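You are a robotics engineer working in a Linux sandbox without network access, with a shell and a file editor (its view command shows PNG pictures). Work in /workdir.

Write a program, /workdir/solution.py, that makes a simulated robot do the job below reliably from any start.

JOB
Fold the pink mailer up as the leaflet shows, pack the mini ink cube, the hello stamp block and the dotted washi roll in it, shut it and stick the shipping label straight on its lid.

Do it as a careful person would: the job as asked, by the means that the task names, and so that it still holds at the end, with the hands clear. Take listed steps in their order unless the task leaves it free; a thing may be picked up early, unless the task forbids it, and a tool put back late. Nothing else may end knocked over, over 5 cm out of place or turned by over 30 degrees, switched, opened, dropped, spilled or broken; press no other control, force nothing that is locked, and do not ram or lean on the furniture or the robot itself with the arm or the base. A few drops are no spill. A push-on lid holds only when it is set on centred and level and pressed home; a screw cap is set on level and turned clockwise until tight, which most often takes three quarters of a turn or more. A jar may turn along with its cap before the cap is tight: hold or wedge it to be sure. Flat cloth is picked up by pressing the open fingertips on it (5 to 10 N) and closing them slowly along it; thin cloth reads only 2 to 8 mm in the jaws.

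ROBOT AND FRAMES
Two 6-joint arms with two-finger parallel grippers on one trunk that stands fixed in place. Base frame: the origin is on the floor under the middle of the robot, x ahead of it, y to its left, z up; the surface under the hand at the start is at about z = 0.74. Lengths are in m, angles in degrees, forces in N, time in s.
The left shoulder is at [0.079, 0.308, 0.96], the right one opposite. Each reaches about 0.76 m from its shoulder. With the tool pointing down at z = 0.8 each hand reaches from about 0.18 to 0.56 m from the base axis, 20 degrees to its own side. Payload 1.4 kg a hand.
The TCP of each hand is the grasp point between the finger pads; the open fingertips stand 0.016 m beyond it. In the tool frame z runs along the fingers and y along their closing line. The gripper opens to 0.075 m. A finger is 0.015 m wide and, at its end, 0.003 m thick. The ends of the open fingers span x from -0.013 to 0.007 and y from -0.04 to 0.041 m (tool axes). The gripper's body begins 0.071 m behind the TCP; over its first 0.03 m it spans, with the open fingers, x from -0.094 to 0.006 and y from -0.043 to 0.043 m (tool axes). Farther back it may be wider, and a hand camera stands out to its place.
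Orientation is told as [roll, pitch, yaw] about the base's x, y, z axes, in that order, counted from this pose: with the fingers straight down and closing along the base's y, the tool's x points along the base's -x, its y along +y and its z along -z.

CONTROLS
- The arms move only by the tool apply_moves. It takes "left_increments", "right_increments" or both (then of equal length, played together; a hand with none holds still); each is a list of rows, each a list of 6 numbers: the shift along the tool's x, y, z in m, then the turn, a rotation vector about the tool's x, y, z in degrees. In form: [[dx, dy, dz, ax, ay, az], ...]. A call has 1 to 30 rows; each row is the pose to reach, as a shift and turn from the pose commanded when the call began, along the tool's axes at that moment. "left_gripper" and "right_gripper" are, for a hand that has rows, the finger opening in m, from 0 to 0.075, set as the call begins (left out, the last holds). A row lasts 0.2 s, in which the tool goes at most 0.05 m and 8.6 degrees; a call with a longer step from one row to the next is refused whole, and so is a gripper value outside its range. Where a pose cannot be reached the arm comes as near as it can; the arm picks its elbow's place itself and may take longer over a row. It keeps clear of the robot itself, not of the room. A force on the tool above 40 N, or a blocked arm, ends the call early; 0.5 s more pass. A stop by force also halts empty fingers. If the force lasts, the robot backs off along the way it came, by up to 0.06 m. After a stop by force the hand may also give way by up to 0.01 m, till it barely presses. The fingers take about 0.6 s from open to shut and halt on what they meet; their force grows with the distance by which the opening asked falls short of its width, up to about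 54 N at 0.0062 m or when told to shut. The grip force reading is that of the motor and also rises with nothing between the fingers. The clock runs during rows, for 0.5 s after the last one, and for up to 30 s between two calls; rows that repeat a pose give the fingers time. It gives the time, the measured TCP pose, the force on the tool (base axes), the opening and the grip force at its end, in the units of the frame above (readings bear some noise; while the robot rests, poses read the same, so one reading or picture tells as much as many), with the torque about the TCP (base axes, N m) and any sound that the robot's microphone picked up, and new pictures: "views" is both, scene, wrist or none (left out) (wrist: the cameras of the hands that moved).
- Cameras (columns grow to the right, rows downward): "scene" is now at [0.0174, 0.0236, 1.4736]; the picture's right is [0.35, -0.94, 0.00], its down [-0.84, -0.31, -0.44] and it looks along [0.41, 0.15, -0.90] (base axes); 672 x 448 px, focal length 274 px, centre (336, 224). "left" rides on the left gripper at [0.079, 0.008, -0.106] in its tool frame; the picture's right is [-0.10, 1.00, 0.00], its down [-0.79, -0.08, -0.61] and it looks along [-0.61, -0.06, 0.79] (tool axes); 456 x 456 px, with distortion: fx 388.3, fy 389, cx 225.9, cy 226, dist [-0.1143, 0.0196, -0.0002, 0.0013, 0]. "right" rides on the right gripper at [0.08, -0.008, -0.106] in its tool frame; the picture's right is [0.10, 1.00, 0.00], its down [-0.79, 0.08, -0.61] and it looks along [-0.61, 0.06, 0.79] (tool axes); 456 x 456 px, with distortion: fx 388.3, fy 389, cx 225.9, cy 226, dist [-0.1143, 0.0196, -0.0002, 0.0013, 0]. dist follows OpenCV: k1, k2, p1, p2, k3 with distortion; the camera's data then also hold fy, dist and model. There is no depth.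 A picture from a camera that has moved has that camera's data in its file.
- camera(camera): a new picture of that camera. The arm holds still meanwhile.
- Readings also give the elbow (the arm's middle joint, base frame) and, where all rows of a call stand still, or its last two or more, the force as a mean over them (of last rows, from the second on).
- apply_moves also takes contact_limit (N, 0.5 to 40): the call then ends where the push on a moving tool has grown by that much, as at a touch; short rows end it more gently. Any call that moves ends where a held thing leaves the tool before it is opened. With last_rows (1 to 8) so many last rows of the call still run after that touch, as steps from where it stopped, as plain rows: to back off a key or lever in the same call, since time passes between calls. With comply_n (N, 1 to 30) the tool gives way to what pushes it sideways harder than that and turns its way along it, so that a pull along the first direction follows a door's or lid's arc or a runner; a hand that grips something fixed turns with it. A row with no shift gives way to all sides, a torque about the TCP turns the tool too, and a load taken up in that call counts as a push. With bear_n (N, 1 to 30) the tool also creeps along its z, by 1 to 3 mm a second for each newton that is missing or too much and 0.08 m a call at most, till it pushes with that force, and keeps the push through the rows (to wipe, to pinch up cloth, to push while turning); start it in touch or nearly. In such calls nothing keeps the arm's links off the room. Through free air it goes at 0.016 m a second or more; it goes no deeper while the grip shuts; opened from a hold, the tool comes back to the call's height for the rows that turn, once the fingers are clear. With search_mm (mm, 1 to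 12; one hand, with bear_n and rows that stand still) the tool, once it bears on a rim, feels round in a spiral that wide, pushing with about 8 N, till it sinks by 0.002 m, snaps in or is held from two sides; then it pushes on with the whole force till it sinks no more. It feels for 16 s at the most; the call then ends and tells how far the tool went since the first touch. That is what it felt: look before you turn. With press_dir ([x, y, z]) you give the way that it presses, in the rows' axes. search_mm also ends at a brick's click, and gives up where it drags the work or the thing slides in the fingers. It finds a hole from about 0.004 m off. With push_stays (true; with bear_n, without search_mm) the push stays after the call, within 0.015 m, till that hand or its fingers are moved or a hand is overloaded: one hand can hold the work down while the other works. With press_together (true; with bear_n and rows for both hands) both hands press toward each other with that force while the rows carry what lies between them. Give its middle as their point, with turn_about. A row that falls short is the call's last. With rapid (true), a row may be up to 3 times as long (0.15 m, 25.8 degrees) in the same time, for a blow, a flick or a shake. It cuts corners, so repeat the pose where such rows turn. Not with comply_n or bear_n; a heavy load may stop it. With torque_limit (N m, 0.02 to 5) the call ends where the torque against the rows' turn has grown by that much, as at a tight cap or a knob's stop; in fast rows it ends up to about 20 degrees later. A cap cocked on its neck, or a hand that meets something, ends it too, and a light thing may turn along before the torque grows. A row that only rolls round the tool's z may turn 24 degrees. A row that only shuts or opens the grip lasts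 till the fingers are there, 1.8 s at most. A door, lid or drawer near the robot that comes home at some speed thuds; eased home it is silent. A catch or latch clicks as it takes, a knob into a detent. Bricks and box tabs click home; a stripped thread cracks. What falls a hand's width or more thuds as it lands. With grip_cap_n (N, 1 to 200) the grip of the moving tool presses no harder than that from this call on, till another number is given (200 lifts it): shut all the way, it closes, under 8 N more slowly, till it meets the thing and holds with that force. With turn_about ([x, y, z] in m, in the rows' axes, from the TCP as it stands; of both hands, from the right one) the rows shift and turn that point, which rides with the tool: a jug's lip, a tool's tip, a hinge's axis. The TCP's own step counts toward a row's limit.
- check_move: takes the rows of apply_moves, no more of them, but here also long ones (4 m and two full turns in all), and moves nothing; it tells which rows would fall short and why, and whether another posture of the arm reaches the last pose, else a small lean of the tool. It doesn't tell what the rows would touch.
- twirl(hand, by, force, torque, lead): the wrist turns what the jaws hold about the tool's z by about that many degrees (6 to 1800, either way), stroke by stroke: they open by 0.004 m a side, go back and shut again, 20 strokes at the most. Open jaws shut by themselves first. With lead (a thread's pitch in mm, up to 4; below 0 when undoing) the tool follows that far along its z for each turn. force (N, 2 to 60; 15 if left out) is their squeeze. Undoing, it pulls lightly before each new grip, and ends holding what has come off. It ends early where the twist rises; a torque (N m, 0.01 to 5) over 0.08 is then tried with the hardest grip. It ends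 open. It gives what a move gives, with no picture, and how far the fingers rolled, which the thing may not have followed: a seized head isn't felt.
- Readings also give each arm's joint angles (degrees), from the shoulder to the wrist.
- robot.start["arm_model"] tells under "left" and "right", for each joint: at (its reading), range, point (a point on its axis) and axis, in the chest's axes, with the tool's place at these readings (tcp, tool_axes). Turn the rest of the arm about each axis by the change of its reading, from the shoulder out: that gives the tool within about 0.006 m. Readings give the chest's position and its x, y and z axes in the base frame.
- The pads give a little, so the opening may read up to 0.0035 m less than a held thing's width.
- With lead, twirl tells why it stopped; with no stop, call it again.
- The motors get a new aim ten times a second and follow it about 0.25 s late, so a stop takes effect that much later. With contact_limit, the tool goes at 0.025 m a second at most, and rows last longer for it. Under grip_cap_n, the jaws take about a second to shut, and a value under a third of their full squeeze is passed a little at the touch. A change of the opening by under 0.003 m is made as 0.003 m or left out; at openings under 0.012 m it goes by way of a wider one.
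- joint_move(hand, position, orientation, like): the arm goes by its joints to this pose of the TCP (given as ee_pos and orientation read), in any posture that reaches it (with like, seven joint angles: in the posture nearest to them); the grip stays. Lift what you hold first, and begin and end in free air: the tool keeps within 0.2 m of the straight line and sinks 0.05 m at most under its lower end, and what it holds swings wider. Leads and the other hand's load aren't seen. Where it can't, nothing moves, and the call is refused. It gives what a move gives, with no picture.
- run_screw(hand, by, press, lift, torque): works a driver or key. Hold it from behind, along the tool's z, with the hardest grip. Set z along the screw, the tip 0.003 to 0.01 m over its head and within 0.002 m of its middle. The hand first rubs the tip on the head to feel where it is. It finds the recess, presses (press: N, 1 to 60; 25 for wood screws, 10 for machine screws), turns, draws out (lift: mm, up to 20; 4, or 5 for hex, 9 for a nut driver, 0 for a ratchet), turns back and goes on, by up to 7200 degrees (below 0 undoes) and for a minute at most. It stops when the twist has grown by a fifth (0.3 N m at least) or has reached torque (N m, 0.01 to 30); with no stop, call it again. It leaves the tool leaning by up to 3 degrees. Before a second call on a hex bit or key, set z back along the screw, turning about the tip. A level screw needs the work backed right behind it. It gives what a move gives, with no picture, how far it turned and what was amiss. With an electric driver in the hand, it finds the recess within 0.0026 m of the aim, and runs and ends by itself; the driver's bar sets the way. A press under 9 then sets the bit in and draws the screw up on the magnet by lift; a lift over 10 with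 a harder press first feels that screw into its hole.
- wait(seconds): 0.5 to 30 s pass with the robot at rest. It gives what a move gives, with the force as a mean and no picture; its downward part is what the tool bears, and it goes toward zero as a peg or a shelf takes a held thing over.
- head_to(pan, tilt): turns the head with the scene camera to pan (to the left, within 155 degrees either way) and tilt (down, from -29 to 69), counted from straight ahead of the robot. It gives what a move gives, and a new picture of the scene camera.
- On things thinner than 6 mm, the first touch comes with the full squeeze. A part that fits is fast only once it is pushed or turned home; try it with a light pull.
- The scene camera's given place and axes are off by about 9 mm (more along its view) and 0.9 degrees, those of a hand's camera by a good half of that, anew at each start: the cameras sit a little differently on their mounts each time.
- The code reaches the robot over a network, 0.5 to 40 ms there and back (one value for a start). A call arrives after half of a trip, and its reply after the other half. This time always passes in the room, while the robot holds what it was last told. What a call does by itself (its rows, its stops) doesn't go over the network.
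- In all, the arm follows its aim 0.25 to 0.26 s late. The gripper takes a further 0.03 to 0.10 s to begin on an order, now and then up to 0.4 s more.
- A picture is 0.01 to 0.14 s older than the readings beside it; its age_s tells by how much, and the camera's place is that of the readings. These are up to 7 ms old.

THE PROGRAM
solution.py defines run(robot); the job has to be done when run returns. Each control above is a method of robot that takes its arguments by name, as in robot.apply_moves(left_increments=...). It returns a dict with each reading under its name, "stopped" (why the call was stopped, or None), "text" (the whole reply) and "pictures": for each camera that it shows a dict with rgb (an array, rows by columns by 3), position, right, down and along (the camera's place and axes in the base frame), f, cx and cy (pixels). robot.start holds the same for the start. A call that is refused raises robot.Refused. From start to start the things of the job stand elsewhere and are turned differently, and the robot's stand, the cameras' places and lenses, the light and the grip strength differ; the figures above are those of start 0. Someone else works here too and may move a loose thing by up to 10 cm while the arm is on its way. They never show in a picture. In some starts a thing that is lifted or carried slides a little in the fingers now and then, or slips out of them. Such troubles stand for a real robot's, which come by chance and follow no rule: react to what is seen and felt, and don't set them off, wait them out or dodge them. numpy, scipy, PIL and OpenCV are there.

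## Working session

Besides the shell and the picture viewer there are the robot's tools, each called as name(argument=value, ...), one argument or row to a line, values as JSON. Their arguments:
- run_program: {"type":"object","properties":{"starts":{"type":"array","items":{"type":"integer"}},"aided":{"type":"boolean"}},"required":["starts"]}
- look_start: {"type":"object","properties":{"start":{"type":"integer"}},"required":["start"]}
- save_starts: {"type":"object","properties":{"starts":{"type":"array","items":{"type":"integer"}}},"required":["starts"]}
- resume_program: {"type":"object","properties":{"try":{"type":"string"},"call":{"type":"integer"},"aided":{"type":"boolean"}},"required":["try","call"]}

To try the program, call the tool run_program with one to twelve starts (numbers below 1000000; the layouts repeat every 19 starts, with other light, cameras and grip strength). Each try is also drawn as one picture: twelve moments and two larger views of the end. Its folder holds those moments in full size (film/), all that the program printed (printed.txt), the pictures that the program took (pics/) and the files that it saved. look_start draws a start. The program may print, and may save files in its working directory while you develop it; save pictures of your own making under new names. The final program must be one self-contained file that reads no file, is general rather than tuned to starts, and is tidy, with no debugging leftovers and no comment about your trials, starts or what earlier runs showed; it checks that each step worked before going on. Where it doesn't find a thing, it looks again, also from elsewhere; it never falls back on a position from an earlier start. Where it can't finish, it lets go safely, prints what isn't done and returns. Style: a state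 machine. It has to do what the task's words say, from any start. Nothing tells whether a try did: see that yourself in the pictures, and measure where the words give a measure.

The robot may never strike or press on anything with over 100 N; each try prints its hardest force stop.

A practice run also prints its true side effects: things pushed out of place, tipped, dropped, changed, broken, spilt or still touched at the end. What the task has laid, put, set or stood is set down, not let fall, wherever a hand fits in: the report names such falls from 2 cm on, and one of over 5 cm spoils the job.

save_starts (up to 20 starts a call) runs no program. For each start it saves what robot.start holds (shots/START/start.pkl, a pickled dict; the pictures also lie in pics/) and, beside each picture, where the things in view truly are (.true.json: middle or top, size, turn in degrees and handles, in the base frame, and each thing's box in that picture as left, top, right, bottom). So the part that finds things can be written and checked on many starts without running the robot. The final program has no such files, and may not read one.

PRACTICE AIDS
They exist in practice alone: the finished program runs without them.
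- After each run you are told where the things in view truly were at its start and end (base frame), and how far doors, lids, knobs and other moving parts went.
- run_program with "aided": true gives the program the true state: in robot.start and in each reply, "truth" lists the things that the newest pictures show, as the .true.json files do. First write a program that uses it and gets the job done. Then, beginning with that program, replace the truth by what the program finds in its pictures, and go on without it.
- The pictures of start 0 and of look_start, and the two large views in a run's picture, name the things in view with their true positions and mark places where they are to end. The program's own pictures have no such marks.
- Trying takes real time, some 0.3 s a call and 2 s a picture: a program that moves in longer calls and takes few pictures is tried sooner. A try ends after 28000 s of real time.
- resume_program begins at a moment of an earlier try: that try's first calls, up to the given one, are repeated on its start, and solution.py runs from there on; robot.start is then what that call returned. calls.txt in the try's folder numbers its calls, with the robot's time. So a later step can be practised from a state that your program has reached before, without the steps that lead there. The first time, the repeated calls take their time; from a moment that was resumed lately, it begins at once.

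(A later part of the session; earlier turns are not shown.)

```bash
cd /workdir && cat src/40_tracker.py src/55_hand.py
```

```text
# ---------------------------------------------------------------------------------------------
# One estimate of the arms' errors, the cameras' mounts and the mailer's pose and folds

ARM_AT = {"left": 0, "right": 29}  # 17 kinematic errors, 6 of the camera's mount, 6 of momentary slack
SCENE_AT, BOX_AT, CREASE_AT = 58, 64, 70
ARM_SPREAD = [6, 5, 4, 0.4, 0.5, 0.5, 0.4, 0.4, 0.5, 2, 2, 2.5] + [0.55] * 5 + [5] * 3 + [0.4] * 3
SLACK = vec(0.06, 0.05, 0.03, 0.08, 0.05, 0.05)
FINGERTIP_CORNERS = np.array([(6, 39.0, -1.1), (6, -39.0, -1.1)])


class Edges:
    """Points on the mailer's rim with the places where one picture shows them."""

    def __init__(self, view, panel, local, normal, target, found, expected):
        self.view, self.expected = view, (found | expected).sum()
        self.panel, self.local, self.normal, self.target = panel[found], local[found], normal[found], target[found]
        self.miss = np.zeros(found.sum())


class Tracker:
    NAMES = np.array(list(PANELS))
    MOVED_BY = np.array([[crease in lineage(name) for crease in CREASES] for name in PANELS])

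    def __init__(self):
        spread = (ARM_SPREAD + list(SLACK)) * 2 + [6, 6, 10, 0.8, 0.8, 0.8] + [0.01] * (6 + len(CREASES))
        self.state = np.zeros(len(spread))
        self.cover = np.diag(np.square(spread))
        for at in ARM_AT.values():
            self.state[at + 4] = -1.0
        self.edges, self.locked = [], set()

    # -- what is known

    @property
    def box(self):
        x = self.state[BOX_AT:BOX_AT + 6]
        return frame(x[:3], turn((x[3], x[4], 0)) @ turn(x[5] * EZ))

    @property
    def angles(self):
        return dict(zip(CREASES, self.state[CREASE_AT:]))

    def panels(self):
        return folded(self.box, self.angles)

    def errors(self, hand):
        return self.state[ARM_AT[hand]:ARM_AT[hand] + 17]

    def chain(self, hand, view):
        slack = self.state[ARM_AT[hand] + 23:ARM_AT[hand] + 29]
        return true_chain(hand, view.joints[hand] + slack, self.errors(hand), view.swings[hand])

    def aim(self, view):
        """Gives the view its true pose; returns the camera's motion per unit of each unknown."""
        spin, slide = np.zeros((2, len(self.state), 3))

        def turns(index, axes, points):
            spin[index:index + len(axes)] = np.radians(axes)
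            slide[index:index + len(axes)] = np.cross(points, np.radians(axes))

        if view.name == "scene":
            at, mount = SCENE_AT, view.given
        else:
            at, chain = ARM_AT[view.name], self.chain(view.name, view)
            slide[at:at + 3], slide[at + 12:at + 17] = np.eye(3), chain.ways
            turns(at + 3, np.eye(3), chain.points[0])
            turns(at + 6, chain.axes, chain.points)
            turns(at + 23, chain.axes, chain.points)
            at, mount = at + 17, chain.pose @ CAMERA_MOUNT[view.name]
        view.pose = mount @ frame(self.state[at:at + 3], turn(self.state[at + 3:at + 6]))
        slide[at:at + 3] = mount[:3, :3].T
        turns(at + 3, mount[:3, :3].T, view.pose[:3, 3])
        return spin, slide

    def robot_mask(self, view):
        lumps = [lump for hand in HANDS for lump in arm_lumps(hand, self.chain(hand, view), view.gaps[hand])]
        return view.mask_of(lumps + [lattice(*BASE_PLATE) - 12 * EX], 2 if view.name == "scene" else 5)

    # -- what may have changed

    def reset(self, index, value, spread):
        self.state[index] = value
        self.cover[index, :] = self.cover[:, index] = 0
        self.cover[index, index] = np.square(spread)

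    def put_box(self, x, y, yaw, shift, twist):
        self.reset(BOX_AT + np.arange(6), (x, y, 0, 0, 0, yaw), (shift, shift, 0.01, 0.01, 0.01, twist))

    def loosen(self, shift, twist):
        index = np.arange(BOX_AT, len(self.state))
        bends = [0 if crease in self.locked else 3 if abs(angle) > 5 else 0.5 for crease, angle in self.angles.items()]
        self.cover[index, index] += np.square([shift, shift, 0, 0, 0, twist, *bends])

    def lock(self, angles):
        self.locked |= set(angles)
        for crease, angle in angles.items():
            self.expect(crease, angle, 0.6)

    def expect(self, crease, angle=None, spread=10.0):
        index = CREASE_AT + CREASES.index(crease)
        self.reset(index, self.state[index] if angle is None else angle, spread)

    # -- what the pictures add

    def evidence(self, view, tint="pink"):
        """1 where the picture shows the colour, else 0 where the robot may be in the way, else -1."""
        tinted = view.tinted(tint)
        return tinted - (1 - tinted) * (1 - self.robot_mask(view))

    def misfit(self, view):
        """The share of the mailer in sight that the picture does not show where it is believed to be."""
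        seen = view.read(cv2.dilate(self.evidence(view), np.ones((3, 3))), card_points(self.panels()))
        return (seen < -0.5).sum() / max((np.abs(seen) > 0.5).sum(), 1)

    def find_box(self, view, guess, reach, twist):
        """Searches widely for where the mailer, folded as it is, covers the most pink."""
        points, image = card_points(folded(np.eye(4), self.angles))[::7], np.minimum(self.evidence(view), 0.5)
        for shift, angle, blur in ((16, 10, 3), (5, 3, 1.2), (1.5, 1, 0.8)):
            soft = cv2.GaussianBlur(image, (0, 0), blur)
            guess = best_plan(lambda plans: view.read(soft, spread_out(points, plans)).sum(axis=1),
                              guess, reach, shift, twist, angle)
            reach, twist = shift, angle
        self.put_box(*guess, 5, 3)

    def find_angle(self, views, crease):
        """Searches all of a crease's range for where its panels account best for the pictures' pink and edges."""
        moved = [name for name in PANELS if crease in lineage(name)]
        still = {name: pose for name, pose in self.panels().items() if name not in moved}
        outlines = [place(pose, np.insert(PANELS[name].outline, 2, 1, axis=1)) for name, pose in still.items()]
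        angles = np.arange(-14.0, 95.0, 2.0)
        trials = [folded(self.box, {**self.angles, crease: angle}) for angle in angles]
        score = -np.abs(angles - self.angles[crease]) / 400
        for view in views:
            evidence, light = self.evidence(view), np.log(view.colours(1.0)[..., 1] + 10)
            unexplained = np.minimum(evidence, 1.0 - view.mask_of(outlines, 1))
            score += view.read(unexplained, np.array([card_points(poses, moved) for poses in trials])).mean(axis=1)
            if crease == "lid":  # the walls' rims look the same as a shut lid's
                continue
            rim, eye = RIMS[crease], view.pose[:3, 3]
            for index, poses in enumerate(trials):
                face = CARD * (place(inverse(poses[crease]), eye)[2] > 0)
                inner, outer = (place(poses[crease], np.insert(rim[:, :2] + way * rim[:, 2:], 2, face, axis=1))
                                for way in (-2.5, 2.5))
                step = np.tanh(np.abs(view.read(light, inner) - view.read(light, outer)) / 0.15)
                shown = (view.read(evidence, inner) > 0.5) & (view.read(np.abs(evidence), outer) > 0.99)
                score[index] += (step * shown * (first_hit(still, eye, inner) > 0.99)).mean()
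        self.expect(crease, angles[score.argmax()], 3)

    def find_edges(self, view, images, reach):
        """Searches across each visible piece of rim for the step from card to what lies behind it."""
        red, tint, pink, hidden = images
        poses, eye = self.panels(), view.pose[:3, 3]
        parts = []
        for number, (name, pose) in enumerate(poses.items()):
            rim = RIMS[name]
            face = CARD if place(inverse(pose), eye)[2] > 0 else 0.0
            local = np.c_[rim[:, :2], np.full(len(rim), face)]
            points = place(pose, local)
            parts.append((np.full(len(rim), number), local, points, rim[:, 2:] @ pose[:3, :2].T,
                          np.tile(pose[:3, 2], (len(rim), 1))))
        panel, local, points, outward, facing = (np.concatenate(part) for part in zip(*parts))
        pixels = view.project(points)
        along = unit(view.project(points + np.cross(facing, outward)) - pixels)
        normal = np.c_[along[:, 1], -along[:, 0]]
        normal *= np.sign(((view.project(points + outward) - pixels) * normal).sum(axis=1))[:, None]
        square = np.abs((unit(points - eye) * facing).sum(axis=1))
        keep = np.flatnonzero(view.inside(pixels, 5) & (square > 0.1) & (sample(hidden, pixels, 0) == 0))
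        keep = keep[~np.isin(self.NAMES[panel[keep]], [name for name in self.locked if name.endswith(INSIDE)])]
        for step in (3, 0.6):
            if len(keep):
                beside = eye + view.rays(pixels[keep] + step * normal[keep])
                keep = keep[np.isinf(first_hit(poses, eye, beside, self.NAMES[panel[keep]] if step < 1 else None))]
        panel, local, pixels, normal = panel[keep], local[keep], pixels[keep], normal[keep]

        steps = np.arange(-reach - 4, reach + 4.1, 0.5)
        line = pixels[:, None] + steps[None, :, None] * normal[:, None]
        light, colour, blocked = sample(red, line), sample(tint, line), sample(hidden, line, 0)
        drop = (light[:, 6:-10] - light[:, 10:-6]) / (light[:, :-16] + 20)
        plausible = (colour[:, :-16] > 0.05) & (colour[:, 16:] < -0.08) & (blocked[:, 8:-8] == 0)
        score = drop * plausible * np.exp(-0.5 * (steps[8:-8] / reach) ** 2)
        score[:, [0, -1]] = 0
        rows, best = np.arange(len(score)), np.clip(score.argmax(axis=1), 1, score.shape[1] - 2)
        before, peak, after = (drop[rows, best + k] for k in (-1, 0, 1))
        bend = np.minimum(before - 2 * peak + after, -1e-5)
        offset = steps[8:-8][best] + 0.25 * np.clip((before - after) / bend, -2, 2)
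        return Edges(view, panel, local, normal, pixels + offset[:, None] * normal, score[rows, best] > 0.08,
                     (colour[:, -1] < -0.09) | (sample(pink, line[:, -1], 0) > 0))

    def rows_for(self, view, points, normal, target):
        """Misses along the normals in pixels, and their slopes for motions of the camera and of the points."""
        spin, slide = self.aim(view)
        pixels = view.project(points)
        slope = np.stack([((view.project(points + 0.1 * e) - pixels) * normal).sum(axis=1) / 0.1 for e in np.eye(3)], 1)
        moment = np.cross(points, slope)
        return ((target - pixels) * normal).sum(axis=1), -(slope @ slide.T + moment @ spin.T), slope, moment

    def edge_rows(self, edges):
        poses = self.panels()
        stack = np.array(list(poses.values()))[edges.panel]
        points = np.einsum("nij,nj->ni", stack[:, :3, :3], edges.local) + stack[:, :3, 3]
        edges.miss, rows, slope, moment = self.rows_for(edges.view, points, edges.normal, edges.target)
        axes = np.radians([EX, EY, EZ] + [poses[name][:3, :3] @ PANELS[name].axis for name in CREASES])
        pivots = [self.box[:3, 3]] * 3 + [place(poses[name], PANELS[name].pivot) for name in CREASES]
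        rows[:, BOX_AT:BOX_AT + 3] = slope
        rows[:, BOX_AT + 3:] = moment @ axes.T + slope @ np.cross(pivots, axes).T
        rows[:, CREASE_AT:] *= self.MOVED_BY[edges.panel]
        return rows

    def update(self, views, reaches=(20, 12, 7, 4, 3)):
        """Fits all unknowns to the pictures, searching ever nearer to where the edges are expected."""
        for at in ARM_AT.values():
            self.reset(at + 23 + np.arange(6), 0, SLACK)
        before, firmness = self.state.copy(), np.linalg.inv(self.cover)
        images = [(view.colours(0.7)[..., 0], redness(view.colours(1.0)), view.tinted("pink")) for view in views]
        for reach in reaches:
            self.edges = []
            for view, image in zip(views, images):
                self.aim(view)
                span = max(3, reach // 3) if view.name == "scene" else reach
                self.edges.append(self.find_edges(view, (*image, self.robot_mask(view)), span))
            for _ in range(3):
                weight, pull = firmness.copy(), firmness @ (before - self.state)
                for edges in self.edges:
                    if len(edges.miss):
                        rows = self.edge_rows(edges)
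                        noise = max(0.6, reach / (15 if edges.view.name == "scene" else 5))
                        trust = 1 / (8 * (noise ** 2 + edges.miss ** 2))
                        weight += rows.T @ (rows * trust[:, None])
                        pull += rows.T @ (trust * edges.miss)
                self.state += np.linalg.solve(weight, pull)
        self.cover = np.linalg.inv(weight)
        for view in views:
            self.aim(view)

    def fit_fingertips(self, view, pixels):
        """Ties a hand's camera to its fingers."""
        before, firmness = self.state.copy(), np.linalg.inv(self.cover)
        at = ARM_AT[view.name] + 17
        for _ in range(3):
            points = np.repeat(place(self.chain(view.name, view).pose, FINGERTIP_CORNERS), 2, axis=0)
            miss, rows, _, _ = self.rows_for(view, points, np.tile(np.eye(2), (2, 1)), np.repeat(pixels, 2, axis=0))
            rows[:, :at] = rows[:, at + 6:] = 0
            weight = firmness + rows.T @ rows / 0.6 ** 2
            self.state += np.linalg.solve(weight, firmness @ (before - self.state) + rows.T @ miss / 0.6 ** 2)
        self.cover = np.linalg.inv(weight)

    def agreement(self):
        """The share of the rim in sight that the last pictures showed in its place."""
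        shown = sum((np.abs(edges.miss) < (1.2 if edges.view.name == "scene" else 3)).sum() for edges in self.edges)
        return shown / max(sum(edges.expected for edges in self.edges), 20)


# ---------------------------------------------------------------------------------------------
# Keeping clear of the room

FEEDER = ((-16, 106), (-60, 60), (0, 74))  # in the label's frame
LEAFLET_FOOT, LEAFLET_SLOPE = 235.0, 0.535  # it leans back behind the mat
BOOTH_WALLS = 574.0  # to either side of the mat's middle
BASE_MARGIN = 13.0  # how far from its base the robot keeps the pose that is asked for


class Room:
    """Where things are, and whether an arm can go among them."""

    def __init__(self, body):
        self.body, self.tracker = body, body.tracker
        self.mat = None
        self.load = None  # the hand that holds an item, the item, and the pose in which it was taken
        self.label = Thing("shipping label", "white", (75, 50, 75), 180, ground=["black"])
        self.items = [Item("washi roll", "purple", (41, 41, 17), 15, 17, berth=(26, 3), lean=45),
                      Item("ink cube", "teal", (42, 42, 18), 90, 9, berth=(-20, 28), lean=26),
                      Item("stamp block", "tan", (52, 34, 19), 180, 15, berth=(-16, -33), lean=28)]
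        self.base = skin([lattice(*BASE_PLATE)], 16)
        self.walls, self.fixed, self.parked = None, None, {}
        self.shyness = 0  # extra distance from the robot's base

    def find_mat(self):
        view = self.body.view("scene")
        self.mat = find_mat(view, self.tracker.evidence(view, "green"))
        self.furnish()
        return view

    def furnish(self):
        """Takes note of the walls, the leaflet and whatever else stands behind the mat, and of the label's feeder."""
        leaflet = [(LEAFLET_FOOT + LEAFLET_SLOPE * (z + 9) + x, y, z)
                   for x, y, z in lattice((0, 2), (-215, 215), (0, 258))]
        walls = [lattice((-700, 460), side * (BOOTH_WALLS + vec(0, 1)), (0, 520)) for side in (1, -1)]
        self.walls = skin([place(self.mat, wall) for wall in walls], 16)
        lumps = [place(self.mat, lump) for lump in (leaflet, lattice((280, 282), (-520, 520), (0, 110)))]
        if self.label.pose is not None:
            lumps.append(place(self.label.pose, lattice(*FEEDER)))
        self.fixed = np.vstack([self.walls, skin(lumps + [lattice(*BASE_PLATE + self.shyness * vec(-1, 1))], 16)])
        for hand in HANDS:
            poses = [stance((270, y * SIDE[hand], 200), 180) for y in range(450, 200, -15)]
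            self.parked[hand] = next((pose for pose in poses if self.allows(
                hand, [pose, shifted(pose, 20 * SIDE[hand] * EY)], OPEN, self.fixed, 25)), poses[-1])

    def keep_from_base(self, shyness):
        if shyness != self.shyness and self.mat is not None:
            self.shyness = shyness
            self.furnish()

    def other_arm(self, hand):
        other = OTHER[hand]
        return skin(arm_lumps(other, self.body.chain(other, self.body.joints(other)), self.body.gap(other)), 20)

    def obstacles(self, hand, but=None):
        """Points on everything except one thing and the hand's own arm."""
        things = [thing.points() for thing in (*self.items, self.label) if thing.pose is not None and thing is not but]
        return np.vstack([self.fixed, card_points(self.tracker.panels()), self.other_arm(hand), *things])

    def room_at(self, hand, joints, gap, points, enough=-np.inf):
        """The least clearance from the points and the mat over a list of joint angles, as far as it is enough."""
        least, corners = np.inf, hand_shape(hand, round(gap))[2]
        for q in joints:
            chain = self.body.chain(hand, q)
            least = min(least, clearance(hand, chain, gap, points), place(chain.pose, corners)[:, 2].min() + 3)
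            if least < enough:
                break
        return least

    def allows(self, hand, poses, gap, points, margin=5.0):
        """Whether the hand reaches the poses and keeps a margin from the points there."""
        if min(solve_arm(hand, pose)[1] for pose in poses) < 0:
            return False
        joints, spare = zip(*(self.body.joints_for(hand, pose) for pose in poses))
        return min(spare) > 4 and self.room_at(hand, joints, gap, points, margin) >= margin

    def travel(self, hand, pose, gap):
        """Takes a free hand to a pose by the first of several ways that keeps clear of everything."""
        start, points = self.body.goal(hand), self.obstacles(hand)
        ways, outward = [[start, pose]], SIDE[hand] * EY
        detours = ((20, 0), (60, 0), (20, 60), (60, 60), (110, 0), (110, 70), (40, 140), (110, 140), (180, 70))
        for level, (rise, aside) in itertools.product(sorted((start[2, 3], pose[2, 3]), reverse=True), detours):
            first, last = (shifted(end, aside * outward + max(level + rise - end[2, 3], 0) * EZ) for end in ways[0])
            ways += [[start, last, pose], [start, first, pose], [start, first, last, pose]]
        ways += [[start, shifted(start, 50 * EZ), self.parked[hand], shifted(pose, aside * outward + 70 * EZ), pose]
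                 for aside in (0, 70)]
        ends = [self.body.joints_for(hand, end)[0] for end in (start, pose)]
        wanted, best, chosen = min(14.0, self.room_at(hand, ends, gap, points)) - 2, -np.inf, None
        for way in itertools.takewhile(lambda _: best < wanted, ways):
            joints, spare = zip(*(self.body.joints_for(hand, stop) for stop in way))
            if min(spare[1:]) >= 1:
                path = np.vstack([np.linspace(a, b, int(np.abs((a - b) * (2, 2, 2, 1, 1, 0.7)).max() / 4) + 3)[1:]
                                  for a, b in zip(joints, joints[1:])])
                room = self.room_at(hand, path, gap, points, best)
                if room > best:
                    best, chosen = room, way
        require(best > min(wanted, 4) - 3, f"the {hand} hand finds no free way")
        for stop in chosen[1:]:
            self.body.swing({hand: stop}, {hand: gap})

    def park(self, hand):
        self.travel(hand, self.parked[hand], OPEN)

    def vantage(self, hand, target, camera_side, lean, towards, distance):
        """Brings a hand's camera to look at a point, if there is room for that. Returns the picture or None."""
        rotation = stance(target, SIDE[hand] * camera_side, (lean, SIDE[hand] * towards))
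        pose = rotation @ frame(-place(CAMERA_MOUNT[hand], distance * EZ))
        if not self.allows(hand, [pose], OPEN, self.obstacles(hand), 24):
            return None
        self.travel(hand, pose, OPEN)
        return self.body.view(hand)

    def sees(self, thing, view):
        if view is None:
            return False
        hidden = self.tracker.robot_mask(view)
        if thing is not self.label:
            hidden = np.maximum(hidden, view.mask_of([place(self.label.pose, lattice((-45, 106), *FEEDER[1:]))], 2))
        found = thing.find(view, hidden, self.mat)
        if found and PANELS["floor"].covers(place(inverse(self.tracker.box), [thing.pose[:3, 3]]))[0]:
            thing.find(view, hidden, self.mat, CARD)
        return found

    def search(self, thing):
        """Finds a thing with the scene camera, or else by looking over the mat with the hands' cameras."""
        view = self.body.view("scene")
        if self.sees(thing, view):
            return
        for hand in HANDS:
            self.park(hand)
        view = self.body.view("scene")
        if self.sees(thing, view):
            return
        spots = place(self.mat, lattice((-130, 10, 150), (-320, -160, 0, 160, 320), [thing.height]))
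        hidden = view.read(cv2.blur(1 - view.tinted("green") - view.tinted("pink"), (45, 45)), spots)
        moved = 0 if thing.pose is None else norm(spots - thing.pose[:3, 3])
        for spot in spots[np.argsort(moved / 200 - hidden)]:
            hand = "left" if spot[1] > 0 else "right"
            home = SIDE[hand] * atan2(*(SHOULDER[hand] - spot)[1::-1])
            bearings = [(home + side, -18, home + side) for side in (0, -90, 60)]
            bearings += [(home, 12, home), (90, 30, -40), (90, 25, 0)]
            views = (self.vantage(hand, spot, *bearing, 270) for bearing in bearings)
            if self.sees(thing, next((view for view in views if view), None)):
                return
        raise Trouble(f"the {thing.name} is nowhere to be seen")

    def look(self, hands=HANDS, bent=None):
        """Fits the mailer to new pictures. bent gives the likely angles of the creases that were just worked."""
        tracker = self.tracker
        views = [self.body.view(name) for name in (*hands, "scene")]
        tracker.loosen(4, 2.5)
        for crease, angle in (bent or {}).items():
            tracker.expect(crease, angle, 6)
        state, cover = tracker.state, tracker.cover
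        for reach, twist in ((0, 0), (30, 20), (130, 60), (130, 180)):
            tracker.state, tracker.cover = state.copy(), cover.copy()
            if reach:
                tracker.aim(views[-1])
                tracker.find_box(views[-1], plan_of(tracker.box), reach, twist)
                if "back" not in tracker.locked and tracker.angles["back"] > 45:
                    tracker.find_angle(views, "back")
            for crease in bent or {}:
                tracker.find_angle(views, crease)
            if reach or tracker.misfit(views[-1]) < 0.08:
                tracker.update(views)
                if tracker.agreement() > 0.55:
                    return views
        tracker.state, tracker.cover = state, cover
        raise Trouble("the mailer does not look as expected")


class Hand:
    """A hand at work on the mailer. Poses and pushes are told in the mailer's frame as for the left hand;
    the right hand mirrors them."""

    def __init__(self, name, room):
        self.name, self.room, self.body, self.tracker = name, room, room.body, room.tracker
        self.mirror = np.diag([1.0, SIDE[name], 1.0, 1.0])
        self.holds, self.at_work = None, False

    def axes(self):
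        return (self.tracker.box @ self.mirror)[:3, :3]

    def world(self, pose):
        return self.tracker.box @ self.mirror @ pose @ self.mirror

    def local(self, pose):
        return self.mirror @ inverse(self.tracker.box) @ pose @ self.mirror

    def here(self):
        return self.local(self.body.goal(self.name))

    def miss(self):
        """By how much the fingertips are off where they were sent."""
        return (self.local(self.body.pose(self.name)) - self.here())[:3, 3]

    def gap(self):
        return self.body.gap(self.name)

    def angle(self, crease):
        return self.tracker.angles[f"{self.name} {crease}"]

    def expect(self, angles):
        for crease, angle in angles.items():
            self.tracker.expect(f"{self.name} {crease}", angle, 4)

    def roomiest(self, poses, gap, force):
        """The pose for pressing down in which the hand is clearest of its limits, the room and the other arm."""
        name, other, body = self.name, OTHER[self.name], self.body
        points = np.vstack([self.room.fixed, self.room.other_arm(name)])
        other_chain = body.chain(other, body.joints(other))

        def room(pose):
            q, spare = body.joints_for(name, self.world(pose))
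            asked = Chain(name, q + give_for(name, q, -force * EZ))
            upper_arm = skin(arm_lumps(name, asked, gap)[-1:], 20)
            return min(spare, clearance(name, body.chain(name, q), gap, points),
                       clearance(name, asked, gap, self.room.base) - BASE_MARGIN,
                       clearance(other, other_chain, body.gap(other), upper_arm))

        return max(poses, key=room)

    def off_the_base(self, pose, push=(0, 0, 0)):
        """A pose in the world, with the hand leant forward if it would come near the robot's base."""
        def is_clear(pose):
            q = self.body.joints_for(self.name, pose)[0]
            asked = Chain(self.name, q + give_for(self.name, q, push))
            return clearance(self.name, asked, 0, self.room.base) > BASE_MARGIN + 1

        return next(filter(is_clear, (tipped(pose, tilt * EY) for tilt in range(7))), pose)

    def off_the_walls(self, pose):
        """The pose, with the hand more upright if its wrist would come near a side wall of the booth."""
        def room(pose):
            chain = self.body.chain(self.name, self.body.joints_for(self.name, self.world(pose))[0])
            return min(16, clearance(self.name, chain, 0, self.room.walls))

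        return max((tipped(pose, tilt * EX) for tilt in (0, 6, 12, 18)), key=room)

    def travel(self, pose, gap=0):
        self.let_go()
        self.room.travel(self.name, self.off_the_base(self.world(pose)), gap)
        self.at_work = False

    def park(self):
        self.travel(self.local(self.room.parked[self.name]), OPEN)

    def approach(self, pose, gap=0):
        """Goes to a pose near the mailer and looks from there; follows if the mailer has been moved."""
        for _ in range(3):
            self.travel(pose, gap)
            self.room.look([self.name])
            if apart(self.here(), pose)[0] < 8:
                return
        raise Trouble("the mailer does not stay in its place")

    def go(self, *poses, push=(0, 0, 0), **options):
        self.at_work, push = True, np.array(push, float) @ self.axes().T
        poses = map(self.off_the_base, map(self.world, poses), np.resize(push, (len(poses), 3)))
        self.body.move(self.name, *poses, push=push, **options)

    def by(self, *shift, **options):
        self.go(shifted(self.here(), vec(*shift)), **options)

    def stroke(self, poses, pushes, speed=60.0, **options):
        """Goes through poses, each with its own push."""
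        last, was = self.here(), self.body.arms[self.name].push @ self.axes()
        rows, forces = [], []
        for pose, push in zip(poses, np.array(pushes, float)):
            steps = in_steps({self.name: [last, pose]}, speed * ROW_TIME, 6)[self.name]
            rows += steps
            forces += list(np.linspace(was, push, len(steps) + 1)[1:])
            last, was = pose, push
        self.go(*rows, push=forces, speed=1.5 * speed, **options)

    def settle(self):
        self.body.settle(self.name)

    def pinch(self, force, **options):
        self.body.grip(self.name, 0, grip_cap_n=force, **options)

    def dwell(self, seconds):
        self.body.note(self.body.robot.wait(seconds=seconds))

    def let_go(self):
        """Ends a hold and lifts the hand off."""
        if self.holds:
            pinching, self.holds = self.holds == "pinch", None
            self.go(self.here())
            if pinching:
                self.go(self.here(), gap=30, grip_cap_n=200)
            self.by(0, 0, 45 if pinching else 20)
            self.body.arms[self.name].in_step = False

    def back_off(self):
        """Draws the hand out from wherever a failed step has left it."""
        caught = self.at_work and not self.holds
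        self.let_go()
        self.at_work, here = False, self.body.pose(self.name)
        self.body.move(self.name, here)
        if caught or norm(card_points(self.tracker.panels()) - here[:3, 3]).min() < 25:
            ways = [shifted(here @ frame((up - 48) * EZ), up * EZ) for up in (0, 24, 48)]
            free = (way for way in ways if self.room.allows(self.name, [way], self.gap(), self.room.fixed))
            self.body.move(self.name, next(free, ways[-1]), speed=40)
        self.body.arms[self.name].in_step = False

    def stand_by(self):
        """Waits beside the mailer, with the camera on it."""
        self.travel(stance((0, 225, 125), 90, (20, 90)), OPEN)
```

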